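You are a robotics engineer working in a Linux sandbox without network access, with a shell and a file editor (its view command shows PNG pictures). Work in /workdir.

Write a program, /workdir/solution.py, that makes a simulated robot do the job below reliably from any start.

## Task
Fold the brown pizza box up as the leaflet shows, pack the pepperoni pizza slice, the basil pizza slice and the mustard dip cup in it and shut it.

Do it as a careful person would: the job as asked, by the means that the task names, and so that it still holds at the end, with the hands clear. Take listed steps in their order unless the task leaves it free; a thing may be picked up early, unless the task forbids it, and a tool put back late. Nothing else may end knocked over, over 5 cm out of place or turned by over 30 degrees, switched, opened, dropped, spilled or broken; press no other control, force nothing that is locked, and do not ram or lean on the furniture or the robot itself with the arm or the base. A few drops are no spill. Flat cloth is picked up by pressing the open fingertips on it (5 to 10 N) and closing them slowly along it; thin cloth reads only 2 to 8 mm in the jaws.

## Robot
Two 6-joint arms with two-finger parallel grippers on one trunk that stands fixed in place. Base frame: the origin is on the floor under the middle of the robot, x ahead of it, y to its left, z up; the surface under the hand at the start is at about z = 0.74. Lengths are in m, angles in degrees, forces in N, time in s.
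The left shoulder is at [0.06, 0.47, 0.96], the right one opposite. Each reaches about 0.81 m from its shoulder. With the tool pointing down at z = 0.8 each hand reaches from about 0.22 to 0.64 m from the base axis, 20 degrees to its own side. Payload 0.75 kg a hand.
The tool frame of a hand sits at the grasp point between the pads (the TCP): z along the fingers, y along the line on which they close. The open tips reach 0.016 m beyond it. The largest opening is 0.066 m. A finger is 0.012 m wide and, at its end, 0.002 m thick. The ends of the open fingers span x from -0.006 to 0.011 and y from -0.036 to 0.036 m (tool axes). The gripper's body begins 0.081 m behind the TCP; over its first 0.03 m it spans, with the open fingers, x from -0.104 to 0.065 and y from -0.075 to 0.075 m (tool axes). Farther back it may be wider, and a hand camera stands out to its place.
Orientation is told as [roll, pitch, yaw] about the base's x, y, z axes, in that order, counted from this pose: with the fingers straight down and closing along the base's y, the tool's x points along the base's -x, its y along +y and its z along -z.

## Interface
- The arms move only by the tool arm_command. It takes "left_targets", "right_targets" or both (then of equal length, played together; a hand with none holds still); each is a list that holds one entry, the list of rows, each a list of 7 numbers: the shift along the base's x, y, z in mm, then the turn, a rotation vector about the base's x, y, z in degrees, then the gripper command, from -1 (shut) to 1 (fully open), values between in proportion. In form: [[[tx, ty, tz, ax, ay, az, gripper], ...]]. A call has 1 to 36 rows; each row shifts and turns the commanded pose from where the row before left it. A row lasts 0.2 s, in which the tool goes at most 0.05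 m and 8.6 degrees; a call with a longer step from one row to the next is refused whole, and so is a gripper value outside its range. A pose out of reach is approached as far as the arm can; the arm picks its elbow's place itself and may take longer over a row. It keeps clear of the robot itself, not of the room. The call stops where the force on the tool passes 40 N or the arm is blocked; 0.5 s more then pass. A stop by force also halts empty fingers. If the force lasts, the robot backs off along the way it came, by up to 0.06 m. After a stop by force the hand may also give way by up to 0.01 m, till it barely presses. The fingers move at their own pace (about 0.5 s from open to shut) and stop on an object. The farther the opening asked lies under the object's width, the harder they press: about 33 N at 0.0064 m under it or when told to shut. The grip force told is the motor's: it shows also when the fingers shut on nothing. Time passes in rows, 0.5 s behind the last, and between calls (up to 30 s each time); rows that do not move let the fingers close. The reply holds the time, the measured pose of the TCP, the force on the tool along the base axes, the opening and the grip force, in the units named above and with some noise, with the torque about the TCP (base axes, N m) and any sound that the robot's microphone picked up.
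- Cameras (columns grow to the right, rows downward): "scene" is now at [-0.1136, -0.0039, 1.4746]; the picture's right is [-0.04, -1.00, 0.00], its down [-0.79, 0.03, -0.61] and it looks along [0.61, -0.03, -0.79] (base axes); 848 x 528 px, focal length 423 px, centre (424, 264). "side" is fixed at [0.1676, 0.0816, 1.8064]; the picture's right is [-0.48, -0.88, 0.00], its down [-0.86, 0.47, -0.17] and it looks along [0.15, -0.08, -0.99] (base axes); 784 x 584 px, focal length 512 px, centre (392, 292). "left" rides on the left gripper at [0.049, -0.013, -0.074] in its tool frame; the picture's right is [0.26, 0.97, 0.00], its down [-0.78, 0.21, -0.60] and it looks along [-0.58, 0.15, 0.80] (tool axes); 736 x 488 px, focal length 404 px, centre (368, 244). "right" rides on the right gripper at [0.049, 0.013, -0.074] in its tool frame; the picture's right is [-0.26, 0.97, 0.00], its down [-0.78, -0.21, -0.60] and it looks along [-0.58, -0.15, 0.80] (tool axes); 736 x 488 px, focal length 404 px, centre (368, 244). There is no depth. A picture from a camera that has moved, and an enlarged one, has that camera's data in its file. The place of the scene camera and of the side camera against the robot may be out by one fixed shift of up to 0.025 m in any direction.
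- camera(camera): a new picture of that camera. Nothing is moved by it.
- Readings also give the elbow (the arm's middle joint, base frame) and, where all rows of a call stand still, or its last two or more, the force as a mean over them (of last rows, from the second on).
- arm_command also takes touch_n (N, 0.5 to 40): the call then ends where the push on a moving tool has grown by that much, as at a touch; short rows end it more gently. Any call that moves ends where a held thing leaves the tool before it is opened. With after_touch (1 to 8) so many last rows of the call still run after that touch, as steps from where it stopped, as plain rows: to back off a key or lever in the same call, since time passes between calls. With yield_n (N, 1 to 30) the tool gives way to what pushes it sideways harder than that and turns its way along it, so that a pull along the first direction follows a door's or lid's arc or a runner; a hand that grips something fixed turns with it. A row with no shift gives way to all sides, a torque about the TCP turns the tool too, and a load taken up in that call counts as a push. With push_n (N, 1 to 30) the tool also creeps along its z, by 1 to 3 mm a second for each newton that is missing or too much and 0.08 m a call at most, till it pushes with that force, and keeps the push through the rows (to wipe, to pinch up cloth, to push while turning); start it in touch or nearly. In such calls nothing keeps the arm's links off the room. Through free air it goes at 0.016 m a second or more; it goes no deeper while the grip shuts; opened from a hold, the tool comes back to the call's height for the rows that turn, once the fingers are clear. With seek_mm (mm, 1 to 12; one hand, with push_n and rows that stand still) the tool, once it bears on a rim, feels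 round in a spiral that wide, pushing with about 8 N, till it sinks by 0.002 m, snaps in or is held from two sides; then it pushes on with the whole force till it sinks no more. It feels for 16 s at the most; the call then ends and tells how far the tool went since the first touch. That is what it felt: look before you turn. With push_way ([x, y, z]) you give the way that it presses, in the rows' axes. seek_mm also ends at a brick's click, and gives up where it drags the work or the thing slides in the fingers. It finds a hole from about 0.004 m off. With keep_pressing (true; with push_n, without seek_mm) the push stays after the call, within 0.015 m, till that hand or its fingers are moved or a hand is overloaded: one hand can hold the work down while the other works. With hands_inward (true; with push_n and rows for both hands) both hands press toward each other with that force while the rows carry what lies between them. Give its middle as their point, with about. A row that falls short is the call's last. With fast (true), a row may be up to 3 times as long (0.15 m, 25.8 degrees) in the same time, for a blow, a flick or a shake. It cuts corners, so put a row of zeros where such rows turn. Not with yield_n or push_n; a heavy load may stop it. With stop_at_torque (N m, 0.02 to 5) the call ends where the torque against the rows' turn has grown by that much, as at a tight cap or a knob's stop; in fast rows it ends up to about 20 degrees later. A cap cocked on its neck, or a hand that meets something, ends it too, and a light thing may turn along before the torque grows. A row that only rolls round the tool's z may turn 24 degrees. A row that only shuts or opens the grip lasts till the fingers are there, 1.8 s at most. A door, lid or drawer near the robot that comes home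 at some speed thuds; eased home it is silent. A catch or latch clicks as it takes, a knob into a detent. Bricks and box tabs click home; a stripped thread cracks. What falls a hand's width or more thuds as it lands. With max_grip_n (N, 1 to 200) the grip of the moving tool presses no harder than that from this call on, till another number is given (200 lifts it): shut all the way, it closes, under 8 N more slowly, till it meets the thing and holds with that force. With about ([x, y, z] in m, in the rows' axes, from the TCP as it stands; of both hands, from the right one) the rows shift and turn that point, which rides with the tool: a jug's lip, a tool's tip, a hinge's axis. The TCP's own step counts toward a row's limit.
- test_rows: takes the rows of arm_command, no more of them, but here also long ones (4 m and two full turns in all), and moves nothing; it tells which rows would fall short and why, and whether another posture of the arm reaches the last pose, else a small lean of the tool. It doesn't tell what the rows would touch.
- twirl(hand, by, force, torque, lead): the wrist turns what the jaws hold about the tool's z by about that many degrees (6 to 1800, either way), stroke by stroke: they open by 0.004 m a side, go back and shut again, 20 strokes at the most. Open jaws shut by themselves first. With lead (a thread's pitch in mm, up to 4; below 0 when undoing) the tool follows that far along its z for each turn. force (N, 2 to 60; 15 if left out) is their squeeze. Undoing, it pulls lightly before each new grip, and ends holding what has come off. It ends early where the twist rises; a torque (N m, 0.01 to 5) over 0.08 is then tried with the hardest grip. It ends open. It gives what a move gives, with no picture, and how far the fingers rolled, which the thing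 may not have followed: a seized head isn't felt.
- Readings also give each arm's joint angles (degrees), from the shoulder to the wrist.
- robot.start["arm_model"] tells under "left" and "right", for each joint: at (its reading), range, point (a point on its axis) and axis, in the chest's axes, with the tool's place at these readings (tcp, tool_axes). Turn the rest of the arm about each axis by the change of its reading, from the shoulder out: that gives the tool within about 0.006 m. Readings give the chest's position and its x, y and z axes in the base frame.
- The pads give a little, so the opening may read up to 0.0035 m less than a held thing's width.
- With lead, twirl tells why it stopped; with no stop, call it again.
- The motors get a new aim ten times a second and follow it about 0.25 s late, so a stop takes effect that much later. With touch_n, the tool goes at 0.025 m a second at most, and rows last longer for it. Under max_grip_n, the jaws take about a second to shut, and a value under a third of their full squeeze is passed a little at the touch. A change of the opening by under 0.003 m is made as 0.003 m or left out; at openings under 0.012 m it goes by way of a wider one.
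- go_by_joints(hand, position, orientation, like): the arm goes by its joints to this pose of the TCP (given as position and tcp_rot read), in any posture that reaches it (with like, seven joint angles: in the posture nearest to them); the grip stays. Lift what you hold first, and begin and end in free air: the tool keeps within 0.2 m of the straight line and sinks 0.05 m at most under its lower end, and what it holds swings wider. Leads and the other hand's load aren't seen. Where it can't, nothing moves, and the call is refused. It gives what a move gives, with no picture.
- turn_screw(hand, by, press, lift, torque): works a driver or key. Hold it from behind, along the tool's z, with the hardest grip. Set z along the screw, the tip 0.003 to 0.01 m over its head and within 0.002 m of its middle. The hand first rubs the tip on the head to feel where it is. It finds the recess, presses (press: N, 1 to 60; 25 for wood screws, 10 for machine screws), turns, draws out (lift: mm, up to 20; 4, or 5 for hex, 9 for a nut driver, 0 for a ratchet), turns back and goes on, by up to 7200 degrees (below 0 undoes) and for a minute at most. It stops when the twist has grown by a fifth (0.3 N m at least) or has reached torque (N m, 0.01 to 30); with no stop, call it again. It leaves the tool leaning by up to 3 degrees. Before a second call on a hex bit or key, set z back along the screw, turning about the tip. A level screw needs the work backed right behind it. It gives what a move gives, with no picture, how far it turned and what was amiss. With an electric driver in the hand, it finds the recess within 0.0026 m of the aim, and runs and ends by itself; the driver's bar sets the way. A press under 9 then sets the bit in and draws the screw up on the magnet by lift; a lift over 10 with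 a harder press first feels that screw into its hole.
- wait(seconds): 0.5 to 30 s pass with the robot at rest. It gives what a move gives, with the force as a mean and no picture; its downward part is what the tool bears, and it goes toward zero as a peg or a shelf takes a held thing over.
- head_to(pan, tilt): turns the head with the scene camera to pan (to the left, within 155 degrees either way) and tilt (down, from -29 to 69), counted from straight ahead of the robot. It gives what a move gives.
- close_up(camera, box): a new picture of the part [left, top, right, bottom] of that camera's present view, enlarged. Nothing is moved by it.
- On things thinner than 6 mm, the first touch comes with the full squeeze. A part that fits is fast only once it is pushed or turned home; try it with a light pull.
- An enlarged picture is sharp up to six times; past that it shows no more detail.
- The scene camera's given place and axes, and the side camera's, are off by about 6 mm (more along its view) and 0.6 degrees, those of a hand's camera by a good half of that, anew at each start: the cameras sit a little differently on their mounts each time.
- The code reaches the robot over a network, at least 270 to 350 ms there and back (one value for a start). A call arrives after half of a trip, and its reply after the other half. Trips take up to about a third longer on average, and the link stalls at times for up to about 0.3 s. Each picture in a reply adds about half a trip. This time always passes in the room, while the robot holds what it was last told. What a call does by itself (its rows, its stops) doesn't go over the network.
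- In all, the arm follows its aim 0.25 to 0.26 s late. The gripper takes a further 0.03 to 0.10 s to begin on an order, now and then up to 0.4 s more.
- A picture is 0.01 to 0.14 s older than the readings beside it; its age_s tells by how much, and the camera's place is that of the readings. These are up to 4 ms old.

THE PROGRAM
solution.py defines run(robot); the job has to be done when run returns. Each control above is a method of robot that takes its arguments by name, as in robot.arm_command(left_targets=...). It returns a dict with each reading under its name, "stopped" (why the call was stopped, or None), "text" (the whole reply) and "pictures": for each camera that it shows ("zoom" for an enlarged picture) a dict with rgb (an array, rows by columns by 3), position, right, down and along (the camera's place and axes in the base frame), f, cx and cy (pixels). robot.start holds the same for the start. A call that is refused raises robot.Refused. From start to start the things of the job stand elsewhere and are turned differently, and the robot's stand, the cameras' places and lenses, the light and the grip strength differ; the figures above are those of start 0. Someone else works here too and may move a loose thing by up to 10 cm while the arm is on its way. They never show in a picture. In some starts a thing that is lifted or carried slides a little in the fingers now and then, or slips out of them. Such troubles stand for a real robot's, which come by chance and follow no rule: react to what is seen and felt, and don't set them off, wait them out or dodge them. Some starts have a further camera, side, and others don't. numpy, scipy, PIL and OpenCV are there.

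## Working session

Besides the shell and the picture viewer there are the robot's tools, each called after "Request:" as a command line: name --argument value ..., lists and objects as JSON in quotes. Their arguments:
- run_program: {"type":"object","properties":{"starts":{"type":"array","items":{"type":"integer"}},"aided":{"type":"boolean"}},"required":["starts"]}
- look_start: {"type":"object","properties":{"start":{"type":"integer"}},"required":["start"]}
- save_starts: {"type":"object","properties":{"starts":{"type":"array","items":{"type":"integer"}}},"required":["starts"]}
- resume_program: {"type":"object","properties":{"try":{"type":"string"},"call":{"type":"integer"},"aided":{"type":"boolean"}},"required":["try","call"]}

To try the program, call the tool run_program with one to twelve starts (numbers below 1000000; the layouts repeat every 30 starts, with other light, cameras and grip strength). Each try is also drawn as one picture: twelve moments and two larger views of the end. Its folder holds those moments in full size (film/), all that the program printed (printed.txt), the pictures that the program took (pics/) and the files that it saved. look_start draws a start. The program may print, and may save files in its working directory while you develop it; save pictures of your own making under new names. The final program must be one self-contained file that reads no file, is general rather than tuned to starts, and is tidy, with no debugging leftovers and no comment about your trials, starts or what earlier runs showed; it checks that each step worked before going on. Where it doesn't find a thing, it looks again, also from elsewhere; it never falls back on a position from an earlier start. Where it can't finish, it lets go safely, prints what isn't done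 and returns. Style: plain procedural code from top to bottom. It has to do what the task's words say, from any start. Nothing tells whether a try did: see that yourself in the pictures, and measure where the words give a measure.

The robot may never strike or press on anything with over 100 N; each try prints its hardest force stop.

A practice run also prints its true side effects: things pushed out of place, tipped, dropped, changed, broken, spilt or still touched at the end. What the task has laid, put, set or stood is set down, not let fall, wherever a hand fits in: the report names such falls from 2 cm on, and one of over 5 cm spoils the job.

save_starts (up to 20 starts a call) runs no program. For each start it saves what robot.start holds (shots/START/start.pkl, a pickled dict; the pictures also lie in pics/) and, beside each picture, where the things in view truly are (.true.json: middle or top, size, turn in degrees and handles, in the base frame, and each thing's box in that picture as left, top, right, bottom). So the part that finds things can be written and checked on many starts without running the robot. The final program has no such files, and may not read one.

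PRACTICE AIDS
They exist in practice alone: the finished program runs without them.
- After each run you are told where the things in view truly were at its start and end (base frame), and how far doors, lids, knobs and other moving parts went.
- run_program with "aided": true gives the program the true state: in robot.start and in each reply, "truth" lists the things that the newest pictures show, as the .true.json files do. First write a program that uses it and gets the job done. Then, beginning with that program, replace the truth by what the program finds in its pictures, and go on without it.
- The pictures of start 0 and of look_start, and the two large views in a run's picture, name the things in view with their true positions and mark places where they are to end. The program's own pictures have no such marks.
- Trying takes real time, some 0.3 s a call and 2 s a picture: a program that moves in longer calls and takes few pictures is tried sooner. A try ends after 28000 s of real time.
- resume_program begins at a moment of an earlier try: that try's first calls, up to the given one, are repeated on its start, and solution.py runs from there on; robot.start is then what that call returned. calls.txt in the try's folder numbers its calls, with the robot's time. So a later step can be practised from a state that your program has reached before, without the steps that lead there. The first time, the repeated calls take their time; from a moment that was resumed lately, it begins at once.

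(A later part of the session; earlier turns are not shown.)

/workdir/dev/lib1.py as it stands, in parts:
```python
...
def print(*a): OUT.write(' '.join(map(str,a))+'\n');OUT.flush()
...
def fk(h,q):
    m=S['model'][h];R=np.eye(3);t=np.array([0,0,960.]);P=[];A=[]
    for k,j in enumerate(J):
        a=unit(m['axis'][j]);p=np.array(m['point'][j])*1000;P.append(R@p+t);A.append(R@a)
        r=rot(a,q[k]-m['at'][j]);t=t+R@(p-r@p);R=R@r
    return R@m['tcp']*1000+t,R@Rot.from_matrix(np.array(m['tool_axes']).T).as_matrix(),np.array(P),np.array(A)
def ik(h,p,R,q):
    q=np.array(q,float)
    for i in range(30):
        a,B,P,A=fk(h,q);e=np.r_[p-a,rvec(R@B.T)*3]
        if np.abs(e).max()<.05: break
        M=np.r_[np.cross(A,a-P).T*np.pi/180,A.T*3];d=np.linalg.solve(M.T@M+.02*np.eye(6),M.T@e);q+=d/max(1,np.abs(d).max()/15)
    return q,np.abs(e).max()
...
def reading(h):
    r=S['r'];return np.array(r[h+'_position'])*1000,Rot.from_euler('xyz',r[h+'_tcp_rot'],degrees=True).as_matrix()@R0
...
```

```bash
cd /workdir; cat > /tmp/a.py <<'E'
import sys,os,glob;sys.path.insert(0,'/workdir/dev');os.chdir('/tmp')
import pickle,numpy as np,lib1 as s,cv2
from scipy.optimize import least_squares
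np.set_printoptions(precision=3)
def grav(P,A,p):
    z=np.array([0,0,-1.]);t=lambda k,v: np.cross(v/1000,z)@A[k]
    up,fo,ha=P[2]-P[1],P[4]-P[2],p-P[4]
    return np.array([t(1,up),t(1,fo),t(1,ha),t(3,ha),t(4,ha)])
Q=[];QC=[];JI=[];G=[];F=[];JT=[];ID=[];first=[];free=[]
for d,st in (('009_start0',0),('009_start1',1),('008_start0',0)):
  L=pickle.load(open('/workdir/runs/'+d+'/log.pkl','rb'));s.S['model']=L[0][1]['arm_model']
  for k,h in enumerate(('left','right')):
    for i,l in enumerate(L):
        r=l[1]
        if h+'_position' not in r: continue
        q=np.array(r[h+'_joint angles'])[s.J];s.S['r']=r;p,R=s.reading(h)
        if i==0: Rs=R;c=(p,R)
        else: c=l[3][h]['cmd']
        q=s.ik(h,p,R,q)[0];qc=s.ik(h,c[0],c[1]@Rs.T@s.R0,q)[0];a,B,P,A=s.fk(h,q)
        Q.append(q);QC.append(qc);JI.append(np.linalg.inv(np.r_[np.cross(A,a-P).T*np.pi/180,A.T])[:,:3]);G.append(grav(P,A,a))
        JT.append(np.c_[np.cross(A,a-P)/1000,A]);F.append(np.r_[r[h+'_ft_force'],r[h+'_torque']]);ID.append(st*2+k);first.append(i==0);free.append(d[2]=='9')
Q,QC,JI,G,F,JT,ID,first,free=map(np.array,(Q,QC,JI,G,F,JT,ID,first,free))
def tgt(x):
    qc=QC+np.einsum('nij,nj->ni',JI,x[13:25].reshape(4,3)[ID]);sag=np.zeros_like(Q);sag[:,1]=G[:,:3]@x[0:3];sag[:,2]=G[:,1:3]@x[3:5];sag[:,3]=G[:,3]*x[5];sag[:,4]=G[:,4]*x[6]
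    return qc+sag
def res(x):
    t=tgt(x);f=abs(x[7:13]);pr=np.clip(Q[:-1],t[1:]-f,t[1:]+f);return (Q[1:]-pr)[free[1:]&~first[1:]]
x=least_squares(lambda x:res(x).ravel(),np.r_[np.zeros(7),[.3]*6,np.zeros(12)]).x
print('sag',x[:7],'f',x[7:13],'p0',x[13:],'res',res(x).std(0),'start',(Q-tgt(x))[first])
E=Q-tgt(x);tau=np.einsum('nij,nj->ni',JT,F)
for j in range(6):
  for nm,m in(('free',free),('contact',~free)):
    k=np.polyfit(E[m,j],tau[m,j],1);print(j,nm,k,np.std(tau[m,j]-np.polyval(k,E[m,j])).round(2),end='  ')
  print()
for i in np.where(~free&(ID==0))[0][1:]: print(E[i].round(1),(JT[i][:,:3]@F[i][:3]).round(1),F[i][3:])
E
python3 /tmp/a.py
```

```text
sag [4.122 0.388 1.311 1.536 0.508 4.325 0.856] f [0.092 0.827 0.535 0.202 0.302 0.211] p0 [ 0.781  0.77   4.401  1.398  0.52   7.006  1.03  -0.002  3.56   1.174 -0.039  7.372] res [0.126 0.17  0.238 0.177 0.231 0.203] start [[ 0.101  0.095 -0.372  0.114  0.212 -0.105]
 [ 0.153 -0.09  -0.287 -0.077  0.058 -0.034]
 [ 0.155  0.069 -0.219 -0.087  0.075 -0.135]
 [ 0.087 -0.171 -0.173  0.071 -0.074 -0.123]
 [ 0.101  0.095 -0.372  0.114  0.212 -0.105]
 [ 0.153 -0.09  -0.287 -0.077  0.058 -0.034]]
0 free [ 0.128 -0.005] 0.23  0 contact [ 1.105 -0.126] 0.25  
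1 free [-0.076  0.171] 0.32  1 contact [ 3.335 -0.527] 1.36  
2 free [ 1.852 -0.058] 0.57  2 contact [ 3.455 -0.575] 0.8  
3 free [0.065 0.002] 0.1  3 contact [ 0.662 -0.147] 0.32  
4 free [-1.183 -0.119] 0.63  4 contact [ 1.421 -0.053] 0.77  
5 free [0.012 0.002] 0.02  5 contact [0.091 0.035] 0.05  
[ 0.1 -1.1  0.7  0.  -0.5  0.1] [0.5 0.5 1.7 0.1 1.4 0. ] [-0.04 -0.1   0.  ]
[ 0.2 -1.3  0.1 -0.2 -0.1  0. ] [ 0.8 -0.8 -0.4  0.3  0.   0. ] [0.09 0.08 0.  ]
[-0.  -2.9  0.9 -0.2  0.9  1.1] [-0.2 -8.7  1.2  0.   4.9  0. ] [ 0.1  -0.62  0.34]
[-0.3 -2.3 -0.2  0.   0.3  0.4] [-0.4 -6.9 -1.7  0.1  1.5  0. ] [-0.03  0.02  0.02]
[-0.3 -2.1 -0.3  0.1  0.4  0.1] [-0.7 -8.2 -3.2 -0.   0.5  0. ] [0.05 0.48 0.01]
[-0.3 -1.7 -0.8  0.2  0.8 -0. ] [-0.7 -8.2 -3.5 -0.1  0.  -0. ] [ 0.12  0.53 -0.06]
[-0.3 -1.5 -1.1  0.1  1.  -0.1] [-0.6 -8.5 -3.7 -0.1 -0.2 -0. ] [ 0.14  0.47 -0.03]
[-0.1 -1.4 -1.  -0.5  0.8  0.4] [-0.5 -7.9 -4.  -0.2 -0.7 -0. ] [ 0.11  0.42 -0.01]
[-0.2 -1.4 -1.  -0.5  0.8  0.5] [-0.3 -6.6 -2.8 -0.2 -0.3 -0. ] [ 0.15  0.37 -0.01]
[-0.4 -1.7 -1.  -1.  -0.1  0.8] [-0.6 -6.  -4.  -0.3 -1.2 -0. ] [0.05 0.27 0.07]
[ 0.1  0.8  0.1 -0.8 -0.2  0.6] [ 0.3  1.2  0.2  0.1 -0.2 -0. ] [-0.06 -0.09  0.  ]
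[ 0.   0.5 -0.   0.7 -0.4 -0.2] [-0.1  0.5 -0.8  0.  -0.7 -0. ] [-0.05 -0.08  0.06]
[-0.   0.4  0.   0.7 -0.4 -0.3] [ 0.2  0.3 -0.8  0.2 -0.6 -0. ] [-0.06 -0.07  0.04]
[ 0.1 -1.  -0.  -0.2  0.4  0.2] [-0.2 -1.9 -0.1 -0.   0.4  0. ] [ 0.24  0.13 -0.03]
[-1.5 -1.5  0.8 -0.3  0.3  0.7] [-1.7 -2.7  1.7 -0.5  1.4  0. ] [0.45 0.02 0.17]
[-2.6 -1.6  1.  -0.7  0.8  1.6] [-3.  -4.2  3.4 -1.   2.5  0. ] [0.84 0.05 0.33]
[-2.6 -1.2  0.8 -0.7  0.7  1.2] [-2.8 -3.4  2.2 -0.9  1.7  0. ] [0.7  0.06 0.19]
[-1.6 -0.1  0.3 -0.3 -0.2 -0.5] [-1.8  0.8  0.8 -0.6 -0.1  0. ] [ 0.05 -0.15 -0.01]
[-1.5  0.5  0.2 -0.1 -0.4 -1. ] [-1.8  0.6  0.  -0.5 -0.4  0. ] [ 0.04 -0.18 -0.01]
[-1.6  0.5  0.3 -0.2 -0.2 -1.2] [-1.9  0.8  0.3 -0.6 -0.4  0. ] [ 0.03 -0.2  -0.02]
[-1.7  0.6  0.3 -0.3 -0.2 -1. ] [-2.1  1.3  0.8 -0.7 -0.2  0. ] [ 0.03 -0.17 -0.02]
[-1.8  0.7  0.4 -0.1 -0.1 -1.1] [-2.4  1.3  0.6 -0.7 -0.3  0. ] [ 0.04 -0.17 -0.04]
[-1.9  0.7  0.3 -0.2  0.  -1.2] [-2.2  1.3  1.2 -0.8  0.   0. ] [ 0.07 -0.17 -0.05]
[-2.1  0.6  0.6 -0.1  0.  -0.9] [-2.5  1.2  1.4 -0.9  0.2  0. ] [ 0.13 -0.1   0.02]
[-2.4  0.5  0.9 -0.3 -0.  -0.7] [-2.9  0.9  1.8 -1.1  0.5  0. ] [ 0.15 -0.08  0.  ]
[-2.1  0.4  0.7 -0.1  0.1 -0.7] [-2.1  0.3  1.4 -0.8  0.5  0. ] [ 0.2  -0.07  0.04]
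[ 0.2  0.7  0.3  0.3 -0.  -0.4] [ 0.2  1.2  1.1 -0.1  0.3  0. ] [-0.06 -0.07  0.05]
[ 0.2  0.6 -0.5 -0.   0.3  0.1] [-0.3  0.6 -0.8 -0.  -0.7 -0. ] [ 0.06  0.06 -0.06]
[ 0.2  0.4 -0.1  0.  -0.2  0.1] [ 0.  -0.1 -1.2  0.1 -0.7 -0. ] [0.05 0.12 0.  ]
```

```bash
cd /workdir; ls; ls dev runs; cat dev/lib1.py
```

```text
dev
o
pics
runs
shots
solution.py
start0
dev:
cal0.py
dry.py
e1.py
e2.py
e3.py
e4.py
kin.py
lib0.py
lib1.py
mont.py

runs:
002_start0
003_start0
004_start0
005_start0
006_start0
007_start0
008_start0
009_start0
009_start1
import numpy as np, pickle, time
from scipy.spatial.transform import Rotation as Rot
np.set_printoptions(suppress=True,precision=1,linewidth=200)
R0=np.diag([-1.,1,-1]);S={};OUT=open('out.txt','w')
def print(*a): OUT.write(' '.join(map(str,a))+'\n');OUT.flush()
LOG=[];J=[0,1,3,4,5,6]
CAL={'right':(np.array([.11,-.38,.21,-.05,-.83,-1.28]),np.array([-1.4,-1.2,-2.5])),'left':(np.array([-.66,-.39,-.04,2.76,.4,1.97]),np.array([1.5,2.9,-2.2]))}
def unit(v): v=np.array(v,float);return v/np.linalg.norm(v)
def rot(a,t):
    t=np.radians(t);K=np.array([[0,-a[2],a[1]],[a[2],0,-a[0]],[-a[1],a[0],0]]);return np.eye(3)+np.sin(t)*K+(1-np.cos(t))*K@K
def rvec(R): return Rot.from_matrix(R).as_rotvec(degrees=True)
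def fk(h,q):
    m=S['model'][h];R=np.eye(3);t=np.array([0,0,960.]);P=[];A=[]
    for k,j in enumerate(J):
        a=unit(m['axis'][j]);p=np.array(m['point'][j])*1000;P.append(R@p+t);A.append(R@a)
        r=rot(a,q[k]-m['at'][j]);t=t+R@(p-r@p);R=R@r
    return R@m['tcp']*1000+t,R@Rot.from_matrix(np.array(m['tool_axes']).T).as_matrix(),np.array(P),np.array(A)
def ik(h,p,R,q):
    q=np.array(q,float)
    for i in range(30):
        a,B,P,A=fk(h,q);e=np.r_[p-a,rvec(R@B.T)*3]
        if np.abs(e).max()<.05: break
        M=np.r_[np.cross(A,a-P).T*np.pi/180,A.T*3];d=np.linalg.solve(M.T@M+.02*np.eye(6),M.T@e);q+=d/max(1,np.abs(d).max()/15)
    return q,np.abs(e).max()
def joints(h): return np.array(S['r'][h+'_joint angles'])[J]
def reading(h):
    r=S['r'];return np.array(r[h+'_position'])*1000,Rot.from_euler('xyz',r[h+'_tcp_rot'],degrees=True).as_matrix()@R0
def true_pose(h):
    p,R=reading(h);q=joints(h);a,A=fk(h,q)[:2];b,B=fk(h,q+CAL[h][0])[:2]
    return p+b-a+CAL[h][1],B@A.T@R
def note(r,tag=''):
    if 'left_position' in r: S['r']=r
    for t in r.get('truth',[]): S['T'][t['name'].replace('brown pizza box','').strip()]=t
    S['fresh']=[t['name'].replace('brown pizza box','').strip() for t in r.get('truth',[])]
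    LOG.append((tag,{k:v for k,v in r.items() if k!='pictures'},{k:{a:b for a,b in p.items() if a!='rgb'} for k,p in r.get('pictures',{}).items()},{h:dict(S[h]) for h in('left','right') if h in S}))
    return r
def init(robot,model=None):
    S['robot']=robot;S['T']={};S['model']=robot.start.get('arm_model',model);note(robot.start)
    for h in('left','right'): sync(h);S[h]['g']=robot.start[h+'_grip_width']*1000
def sync(h): S[h]=dict(cmd=reading(h),aim=true_pose(h),q=joints(h),g=S.get(h,{}).get('g',66))
def boxframe():
    b=S['T'][''];S['B']=(np.r_[np.array(b['centre'][:2])*1000,740],rot([0,0,1],b['yaw']+180))
def W(p,z,y,f=0,g=None):
    "tip point p (box frame, mm), pointing z, closing y; f: which finger (-1,0,1)"
    z=unit(z);y=unit(np.array(y)-z*(z@y));return dict(p=np.array(p,float),R=np.c_[np.cross(y,z),y,z],f=f,g=g)
def tipoff(f,g): return np.array([2.5,f*(g/2+1),16])
def go(step=40,turn=8,kw={},n=1,**hands):
    rows={};o,B=S['B'];bad=None
    for h,ws in hands.items():
        if isinstance(ws,dict): ws=[ws]
        rows[h]=[];s=S[h]
        for w in ws:
            g=s['g'] if w.get('g') is None else w['g'];p0,A=s['aim']
            if 'p' in w:
                R=B@w['R'];f=w['f'];p=o+B@w['p']
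                if w.get('flip',1):
                    q1=ik(h,p,R,np.r_[s['q'][:5],0])[0][5];q1=(q1+180)%360-180;q2=q1-180*np.sign(q1)
                    if abs(q2-s['q'][5])+9*max(0,abs(q2)-150)<abs(q1-s['q'][5])+9*max(0,abs(q1)-150): R=R*[-1,-1,1];f=-f
                off=tipoff(f,g);s['f']=f
            else: R=A;off=np.zeros(3);p=p0+B@w.get('d',np.zeros(3))
            p0=p0+A@off;v=rvec(R@A.T)
            k=max(w.get('n',n),int(np.ceil(max((np.linalg.norm(p-p0)+np.radians(np.linalg.norm(v))*np.linalg.norm(off))/w.get('step',step),np.linalg.norm(v)/turn))))
            for i in range(1,k+1):
                Ri=Rot.from_rotvec(v*i/k,degrees=True).as_matrix()@A;pi=p0+(p-p0)*i/k-Ri@off
                q,e=ik(h,pi-CAL[h][1],Ri,s['q']+CAL[h][0]);a,Aq=fk(h,q)[:2];q=q-CAL[h][0];b,Bq=fk(h,q)[:2]
                if e>1 or q[1]>69 or abs(q[5])>172 or abs(q[3])>170 or abs(q[4])<12 or q[4]>124: bad=(h,round(e),q,w.get('p'))
                c=(pi-CAL[h][1]+b-a,Bq@Aq.T@Ri);rows[h].append([*(c[0]-s['cmd'][0]),*rvec(c[1]@s['cmd'][1].T),float(np.clip(g/33-1,-1,1))])
                s.update(cmd=c,aim=(pi,Ri),q=q,g=g)
    if bad: print('REACH',*bad)
    N=max(map(len,rows.values()))
    for h in rows: rows[h]+=[[0]*6+[rows[h][-1][6]]]*(N-len(rows[h]))
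    for i in range(0,N,36):
        r=note(S['robot'].arm_command(**{h+'_targets':[[[float(x) for x in q] for q in rows[h][i:i+36]]] for h in rows},**kw))
        if r['stopped'] or 'out of reach' in r['text']:
            print('STOP',r['stopped'])
            print(r['text'][-200:]);dump();raise SystemError
    for l in r['text'].split('\n'):
        if not l.startswith(('clock','left_','right_','left joints','right joints','chest','head pan')): print('   TXT',l[:200])
    return r
def tip(h,f=0):
    f=S[h].get('f',0)
    p,R=true_pose(h);o,B=S['B'];return B.T@(p+R@tipoff(f,S['r'][h+'_grip_width']*1000)-o)
def show(tag,*hs,f=0):
    r=S['r'];o,B=S['B']
    print(tag,'#%d'%(len(LOG)-1+S.get('n0',0)),*[f"{h[0]} tip {tip(h,f)} lag {np.round(B.T@(true_pose(h)[0]-S[h]['aim'][0])).astype(int)} F {np.round(B.T@r[h+'_ft_force']).astype(int)} w {r[h+'_grip_width']*1000:.0f}" for h in hs],ang())
def ang():
    b=S['T'][''];return ' '.join(''.join(w[0] for w in n.split())+('' if n in S['fresh'] else '?')+'=%.0f'%t['now'] for n,t in sorted(S['T'].items()) if 'now' in t and abs(t['now'])>.5)+f" box {np.round(S['B'][1].T@(np.array(b['centre'])*1000-S['B'][0])).astype(int)} {b['yaw']:.0f} {b['tilt']}"
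def cam(c,tag=''): return note(S['robot'].camera(camera=c),tag)
def zoom(c,P,half):
    o,B=S['B'];P=(o+B@P)/1000;half/=1000
    pc=S['robot'].start['pictures'][c];d=np.array(P)-pc['position'];z=d@pc['along']
    u=pc['f']*(d@pc['right'])/z+pc['cx'];v=pc['f']*(d@pc['down'])/z+pc['cy'];a=pc['f']*half/z
    H,W=pc['rgb'].shape[:2];b=a*H/W
    return note(S['robot'].close_up(camera=c,box=[int(max(0,u-a)),int(max(0,v-b)),int(min(W,u+a)),int(min(H,v+b))]))
def dump(): pickle.dump(LOG,open('log.pkl','wb'))
def sd(a): return np.sin(np.radians(a))
def cd(a): return np.cos(np.radians(a))
def turned(w,c,axis,a,d=(0,0,0),**k):
    r=rot(unit(axis),a);return dict(w,p=c+r@(w['p']-np.array(c))+d,R=r@w['R'],**k)
def look(tag,*hs): cam('scene');show(tag,*hs)
def reframe():
    cam('scene');boxframe()
```

```bash
cd /workdir; cat dev/e3.py; echo -----; cat dev/dry.py; echo -----; cat dev/cal0.py; echo ----; cat o; cat dev/mont.py; cat dev/kin.py
```

```text
def run(robot):
    init(robot);boxframe()
    zl=[-.07,-sd(10),-cd(10)];Y=80
    go(right=[W([-60,-300,150],[0,0,-1],[0,1,0],g=66)],left=[W([119,Y,120],zl,[0,1,0],g=66)])
    go(left=[W([84,Y,60],zl,[1,0,0],f=-1),W([84,Y,15],zl,[1,0,0],f=-1)]);show('above','left')
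    e=tip('left')-[84,Y,15];e[2]=0
    w=W([84,Y,-8]-e,zl,[1,0,0],f=-1);go(left=dict(w,step=5));look('down','left');cam('left')
    go(left=dict(g=40),n=3,kw=dict(max_grip_n=8));look('closed','left');cam('left')
    for a in (5,10,15,20,25):
        go(left=turned(W(w['p']+[13,0,0],zl,[1,0,0],f=-1),[90,0,-8],[0,-1,0],a),turn=3);look(a,'left')
    cam('left');zoom('scene',[100,70,20],150)
    go(left=dict(g=66),n=3);go(left=dict(d=[0,0,60]));look('free','left')
    reframe()
    zr=[.15,sd(20),-cd(20)];zl=[0,-sd(15),-cd(15)]
    go(right=[W([-20,-40,80],zr,[1,0,0],g=66)],left=[W([0,215,120],zl,[0,1,0],g=66)])
    go(right=[W([-20,-40,10],zr,[1,0,0]),dict(W([-20,-40,-20],zr,[1,0,0]),step=5)]);look('hold','right');boxframe()
    go(left=[W([0,212,15],zl,[0,1,0],f=1),dict(W([0,212,-4],zl,[0,1,0],f=1),step=5)]);look('down','left')
    for y,z in((200,-4),(192,-4),(188,-2),(188,4),(188,8),(187,12),(186,16),(185,22),(183,30),(178,40),(170,50),(160,60),(150,70),(180,70),(220,60)):
        go(left=W([0,y,z],zl,[0,1,0],f=1));look((y,z),'left')
    dump()
-----
import sys,pickle,json,glob,os,numpy as np
sys.path.insert(0,'/workdir');n=int(sys.argv[1]) if len(sys.argv)>1 else 0
st=pickle.load(open(f'/workdir/shots/{n}/start.pkl','rb'));T={}
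for f in glob.glob(f'/workdir/shots/{n}/pics/*.true.json'):
    for t in json.load(open(f))['things']: T[t['name']]=t
st['truth']=list(T.values());os.chdir('/tmp')
import solution as s
class Fake:
    start=st
    def __init__(me): me.r={k:v for k,v in st.items() if k!='pictures'};me.r['text']='';me.Q={'left':[],'right':[]}
    def arm_command(me,**k):
        r=me.r=dict(me.r)
        for h in('left','right'):
            if h+'_targets' in k:
                for w in k[h+'_targets'][0]: assert np.linalg.norm(w[:3])<50 and np.linalg.norm(w[3:6])<8.6,w
                p,R=s.S[h]['cmd'];q=s.S[h]['q'];me.Q[h].append(q)
                r[h+'_position']=p/1000;r[h+'_tcp_rot']=s.Rot.from_matrix(R@s.R0).as_euler('xyz',degrees=True);r[h+'_joint angles']=np.insert(q,2,0);r[h+'_grip_width']=s.S[h]['g']/1000
        return r
    def camera(me,**k): return {'truth':st['truth']}
    close_up=camera
    def wait(me,**k): return me.r
f=Fake();s.run(f)
for l in open('/tmp/out.txt'):
    if 'REACH' in l or 'HIT' in l: print(l,end='')
for h in f.Q:
    if f.Q[h]: print(h,np.min(f.Q[h],0),np.max(f.Q[h],0))
-----
import sys,pickle,json,glob,cv2,numpy as np
from scipy.spatial.transform import Rotation as Rot
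from scipy.ndimage import map_coordinates,gaussian_filter
np.set_printoptions(suppress=True,precision=2,linewidth=200)
half=[(0,-199.7),(35,-199.7),(37,-203),(67,-203),(69,-199.7),(88.5,-199.7),(91,-153.7),(91,-147.5),(97.3,-147.5),(97.3,-155.5),(130,-155.5),(140,-135.5),(140,-96),(142,-96),(142,96),(140,96),(140,131.5),(130,151),(97.3,151),(97.3,147),(90,147),(90,154),(96,155.5),(103,160),(110,167),(120,180),(129,197),(129,313),(90,328),(90,335),(84.5,335),(73,374.5),(0,374.5)]
out=np.array(half+[(-x,y) for x,y in half[::-1][1:-1]])/1000
def samples(step=.004):
    P=[];N=[]
    for a,b in zip(out,np.roll(out,-1,0)):
        L=np.linalg.norm(b-a)
        if L<.009: continue
        n=max(1,int((L-.004)/step))
        for t in np.linspace(.003/L,1-.003/L,n): P.append(a+t*(b-a));N.append([(b-a)[1]/L,-(b-a)[0]/L])
    return np.array(P),np.array(N)
P2,N2=samples()
def fitcam(im,c,Rb,pb,dbg=None):
    im=gaussian_filter(im.astype('f4'),(1,1,0));r,g,b=im[...,2],im[...,1],im[...,0]
    q=(r-b)/(r+b+10);lum=im.sum(2)
    Rc=np.array([c['right'],c['down'],c['along']]).T;Rc=Rot.from_matrix(Rc).as_matrix();pc=np.array(c['position']);H,W=q.shape
    def pr(X,Rc,pc):
        d=(X-pc)@Rc;return np.c_[c['f']*d[:,0]/d[:,2]+c['cx']-.5,c['f']*d[:,1]/d[:,2]+c['cy']-.5],d[:,2]
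    N=np.c_[N2,0*N2[:,0]]@Rb.T
    X=np.c_[P2,0*P2[:,0]]@Rb.T+pb
    R,p=Rc.copy(),pc.copy()
    for w in(50,40,25,15,8,5,4,4):
        facing=((p-X)*N).sum(1)>0
        Xe=X+np.c_[0*facing,0*facing,np.where(facing,-.0013,.0013)]
        T=np.cross([0,0,1],N)
        u,z=pr(Xe,R,p);u2,_=pr(Xe+T*.001,R,p);t=u2-u;t/=np.linalg.norm(t,axis=1)[:,None];n=np.c_[t[:,1],-t[:,0]]
        n*=np.sign(((pr(Xe+N*.001,R,p)[0]-u)*n).sum(1))[:,None]
        ss=np.arange(-w-4,w+4.1,.5);U=u[:,None]+ss[None,:,None]*n[:,None]
        Q=map_coordinates(q,[U[...,1],U[...,0]],order=1,cval=np.nan)
        ins,ou=Q[:,:-16],Q[:,16:]
        sc=np.nan_to_num(Q[:,6:-10]-Q[:,10:-6])*((ins>.13)&(ou<-.09))
        k=sc.argmax(1);ok=(sc.max(1)>.06)&(z>.02)
        tg=u+n*ss[8:-8][k][:,None]
        if ok.sum()<20: return None
        for it in range(4):
            def res(x): return ((pr(Xe,Rot.from_rotvec(x[3:]).as_matrix()@R,p+x[:3])[0]-tg)*n).sum(1)[ok]
            r0=res(np.zeros(6));J=np.array([(res(e*1e-5)-r0)/1e-5 for e in np.eye(6)]).T
            wt=1/(1+(r0/(w/4))**2);A=J.T@(J*wt[:,None]);pri=np.diag([1/.02**2]*3+[1/.1**2]*3)*(w/4)**2
            x=-np.linalg.solve(A+pri,J.T@(r0*wt));p=p+x[:3];R=Rot.from_rotvec(x[3:]).as_matrix()@R
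    if dbg:
        o=im.astype('u1').copy()
        for a,k in zip(pr(Xe,R,p)[0],ok):
            if abs(a).max()<2000: cv2.circle(o,tuple(np.round(a).astype(int)),1,(0,255,0) if k else (0,0,255),-1)
        cv2.imwrite(dbg,o)
    return R,p,Rc,pc,ok.sum(),np.sqrt(np.mean(r0**2)),np.linalg.inv(A+pri)
if __name__=='__main__':
    d=sys.argv[1];L=pickle.load(open(d+'/log.pkl','rb'));T={}
    for l in L:
        for t in l[1].get('truth',[]): T[t['name']]=t
    v=np.array(T['brown pizza box lid flap']['pivot'])-T['brown pizza box inner wall']['pivot'];v/=np.linalg.norm(v)
    Rb=np.array([[v[1],-v[0],0],v,[0,0,1]]).T;pb=np.array(T['brown pizza box']['centre']);pb[2]=.7414
    res=[];fs=[f for f in sorted(glob.glob(d+'/pics/*.png')) if '/000_' not in f];F=dict(zip([i for i,l in enumerate(L) if l[2] and i],fs))
    for i,l in enumerate(L):
        if l[0]!='cal': continue
        h=list(l[2])[0];f=fitcam(cv2.imread(F[i]),l[2][h],Rb,pb,f'/tmp/c{i:03d}.png')
        if f is None: print(i,'fail');continue
        R,p,Rc,pc,n,e,C=f;rd=l[1] if h+'_position' in l[1] else L[i-1][1]
        tcp=np.array(rd[h+'_position']);dR=R@Rc.T;tt=p+dR@(tcp-pc)
        print(i,h,n,'%.2f'%e,'dTCP',(tt-tcp)*1000,'rot',Rot.from_matrix(dR).as_rotvec(degrees=True),'sd',np.sqrt(np.trace(C[:3,:3])).round(4)*1000,'q',np.round(rd[h+'_joint angles']))
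        res.append((h,rd,R,p,Rc,pc,C,n,e))
    pickle.dump((L[0][1],res),open(d+'/cal.pkl','wb'))
----
#!/bin/bash
d=$(ls -d /workdir/runs/*/ | tail -1); cat $d/out.txt; tail -5 $d/printed.txt
import sys,cv2,numpy as np
# mont.py cols width gain files...
c=int(sys.argv[1]);w=int(sys.argv[2]);g=float(sys.argv[3]);fs=sys.argv[4:]
ims=[]
for f in fs:
    im=cv2.imread(f);h=int(w*.66);s=min(w/im.shape[1],h/im.shape[0]);im=cv2.resize(im,None,fx=s,fy=s,interpolation=cv2.INTER_AREA)
    im=(255*(im/255.)**(1/g)).astype('u1');o=np.zeros((h,w,3),'u1');o[:im.shape[0],:im.shape[1]]=im[:h,:w]
    cv2.putText(o,f.split('/')[-1][:-4],(4,14),0,.5,(0,255,255),1);ims.append(o)
while len(ims)%c: ims.append(0*ims[0])
cv2.imwrite('/tmp/m.png',np.vstack([np.hstack(ims[i:i+c]) for i in range(0,len(ims),c)]))
import numpy as np
from scipy.spatial.transform import Rotation as Rot
def rot(a,t):
    K=np.array([[0,-a[2],a[1]],[a[2],0,-a[0]],[-a[1],a[0],0]]);return np.eye(3)+np.sin(t)*K+(1-np.cos(t))*K@K
J=[0,1,3,4,5,6]
def fk(m,q,full=False):
    R=np.eye(3);t=np.array([0,0,.96]);P=[];A=[]
    for k,j in enumerate(J):
        a=np.array(m['axis'][j]);a=a/np.linalg.norm(a);p=np.array(m['point'][j]);P.append(R@p+t);A.append(R@a)
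        r=rot(a,np.radians(q[k]-m['at'][j]));t=t+R@(p-r@p);R=R@r
    T=R@Rot.from_matrix(np.array(m['tool_axes']).T).as_matrix()
    return (R@m['tcp']+t,T,np.array(P),np.array(A)) if full else (R@m['tcp']+t,T)
```

View /workdir/start0/pics/000_scene.png

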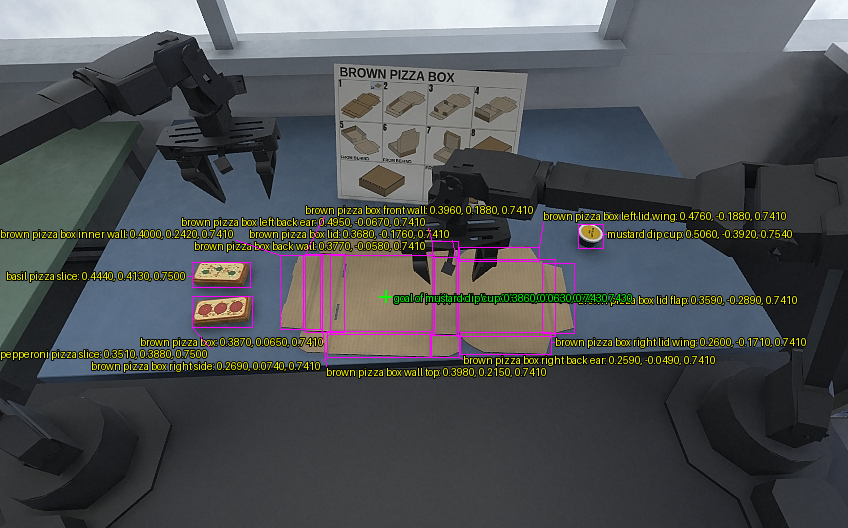

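```bash
cd /workdir; ls runs/*/pics | head -80; ls pics; cat runs/008_start0/out.txt | head -60; cat dev/e2.py
```

```text
runs/002_start0/pics:
000_left.json
000_left.png
000_right.json
000_right.png
000_scene.json
000_scene.png
000_side.json
000_side.png
002_scene.json
002_scene.png
003_zoom.json
003_zoom.png
004_zoom.json
004_zoom.png
005_zoom.json
005_zoom.png
006_zoom.json
006_zoom.png
007_zoom.json
007_zoom.png
008_zoom.json
008_zoom.png
009_zoom.json
009_zoom.png
010_zoom.json
010_zoom.png
011_zoom.json
011_zoom.png

runs/003_start0/pics:
000_left.json
000_left.png
000_right.json
000_right.png
000_scene.json
000_scene.png
000_side.json
000_side.png
005_zoom.json
005_zoom.png
006_right.json
006_right.png
009_zoom.json
009_zoom.png
010_right.json
010_right.png
013_zoom.json
013_zoom.png
016_zoom.json
016_zoom.png

runs/004_start0/pics:
000_left.json
000_left.png
000_right.json
000_right.png
000_scene.json
000_scene.png
000_side.json
000_side.png
005_zoom.json
005_zoom.png
008_zoom.json
008_zoom.png
012_zoom.json
012_zoom.png
016_zoom.json
016_zoom.png
021_right.json
021_right.png
025_right.json
025_right.png
028_right.json
028_right.png
032_right.json
032_right.png
035_right.json
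035_right.png
039_right.json
above #2 l tip [81.7 82.  16.4] lag [-2  2  2] F [-1 -1  1] w 66  box [0 0 1] 176 0
down #4 l tip [84.8 81.2  5.9] lag [-3  4 14] F [-21  13  25] w 63  box [0 0 1] 176 0
closed #7 l tip [101.1  80.8   4. ] lag [ 4  3 13] F [-6  5 15] w 44  box [2 0 2] 175 0
5 #10 l tip [101.9  80.5   4.2] lag [ 3  3 12] F [-3  3 16] w 41  box [3 0 2] 175 0
10 #12 l tip [102.1  80.3   4. ] lag [ 3  2 11] F [-2  3 16] w 40  box [3 0 2] 175 0
15 #14 l tip [102.6  80.    3.6] lag [4 2 9] F [-2  3 16] w 40  box [ 3 -1  2] 175 0
20 #16 l tip [102.4  80.1   3.6] lag [3 2 9] F [ 0  1 14] w 40  box [ 3 -1  2] 175 0
25 #18 l tip [102.5  80.    3.8] lag [4 2 8] F [-2  2 13] w 40  box [ 3 -1  2] 175 0
free #23 l tip [80.6 84.2 35.2] lag [ -5   5 -17] F [ 1 -1 -3] w 66  box [-7  0  2] 177 0
hold #27 r tip [-16.2 -33.3   8.2] lag [ 4  6 28] F [ -5 -12  26] w 66  box [4 7 1] 177 0
down #29 l tip [ -2.2 213.5   0.2] lag [-2  2  4] F [-2  2  6] w 66  box [0 1 1] 177 0
(200, -4) #31 l tip [ -1.8 213.3   0.1] lag [-1 13  4] F [-6  8 12] w 66  box [1 1 1] 177 0
(192, -4) #33 l tip [ -1.7 213.2   0. ] lag [ 0 21  4] F [-11  15  19] w 66  box [1 1 1] 177 0
(188, -2) #35 l tip [ -0.5 209.5   0.3] lag [ 2 22  2] F [-7 12 14] w 66  box [1 1 1] 177 0
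(188, 4) #37 l tip [  0.2 202.5   0.4] lag [ 1 14 -4] F [ 1  5 -2] w 66  box [1 1 1] 177 0
(188, 8) #39 l tip [ -0.5 202.3   0.8] lag [ 0 14 -7] F [ 3  4 -2] w 66  box [1 2 1] 177 0
(187, 12) #41 l tip [ -1.1 202.3   4.2] lag [-1 15 -8] F [ 2  4 -2] w 66 fw=2 box [1 2 1] 177 0
(186, 16) #43 l tip [ -1.1 202.1   7.9] lag [ 0 16 -9] F [ 2  5 -3] w 66 fw=3 iw=1 wt=1 box [1 2 1] 177 0
(185, 22) #45 l tip [ -1.2 201.7  13.3] lag [ 0 16 -9] F [ 3  5 -3] w 66 fw=5 iw=2 wt=3 box [1 2 1] 177 0
(183, 30) #47 l tip [ -1.  200.2  21. ] lag [ 0 17 -9] F [ 1  6 -3] w 66 fw=8 iw=4 wt=5 box [1 2 1] 177 0
(178, 40) #49 l tip [ -1.4 197.   30.9] lag [  0  19 -10] F [ 1  7 -2] w 66 fw=10 iw=8 wt=9 box [1 2 1] 177 0
(170, 50) #51 l tip [ -1.3 192.5  39.8] lag [  0  22 -11] F [ 0  9 -1] w 66 fw=11 iw=12 wt=13 box [1 2 1] 177 0
(160, 60) #53 l tip [ -1.2 179.7  50.9] lag [  0  19 -10] F [-1  7  1] w 66 fw=8 iw=15 wt=38 box [1 2 1] 177 0
(150, 70) #55 l tip [ -7.9 153.5  60.2] lag [ -7   3 -10] F [-1  0 -2] w 66 wt=14 box [1 2 1] 177 0
(180, 70) #57 l tip [ -3.3 181.4  65.1] lag [-3  1 -5] F [ 4 -1 -3] w 66 wt=14 box [1 2 1] 177 0
(220, 60) #59 l tip [ -3.8 221.2  55.5] lag [-4  1 -5] F [ 3 -2 -1] w 66 wt=14 box [1 2 1] 177 0
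def run(robot):
    init(robot)
    go(left=([.35,.45,1.05],R0,1),right=([.3,-.1,1.0],R0,1))
    if SIDEVIEWS:
      for R,g in ((rpy(0,45,0),1),(rpy(0,45,0),-1),(rpy(0,45,0)@rv([0,0,90]),-1),(rpy(0,45,0)@rv([0,0,-90]),-1)):
        go(right=([.22,-.08,1.0],R,g));go(right=(None,None,g),n=3);show('v','right');zoom('scene',[.27,-.08,1.05],.19)
    rng=np.random.default_rng(1)
    for h,o,s in(('right','left',-1),('left','right',1)):
        go(**{o:([.35,-s*.45,1.05],R0,1),h:([.3,s*.1,1.0],R0,1)})
        for i in range(22):
            p=np.array([rng.uniform(.27,.47),rng.uniform(-.2,.22),rng.uniform(.8,.93)])
            R=rpy(rng.uniform(-30,30)-s*10,rng.uniform(-20,30),0)@rv([0,0,rng.uniform(-90,90)+s*30])
            go(**{h:(p,R,1)});go(**{h:(None,None,1)});cam(h,'cal')
    dump()
SIDEVIEWS=True
```

```bash
cd /workdir; python3 dev/mont.py 3 520 1.2 runs/002_start0/pics/00[3-9]_zoom.png runs/002_start0/pics/01[01]_zoom.png; cat runs/008_start0/printed.txt | tail -20; ls runs/008_start0
```

```text
calls.txt
film
film.png
log.pkl
out.txt
pics
printed.txt
solution.py
```

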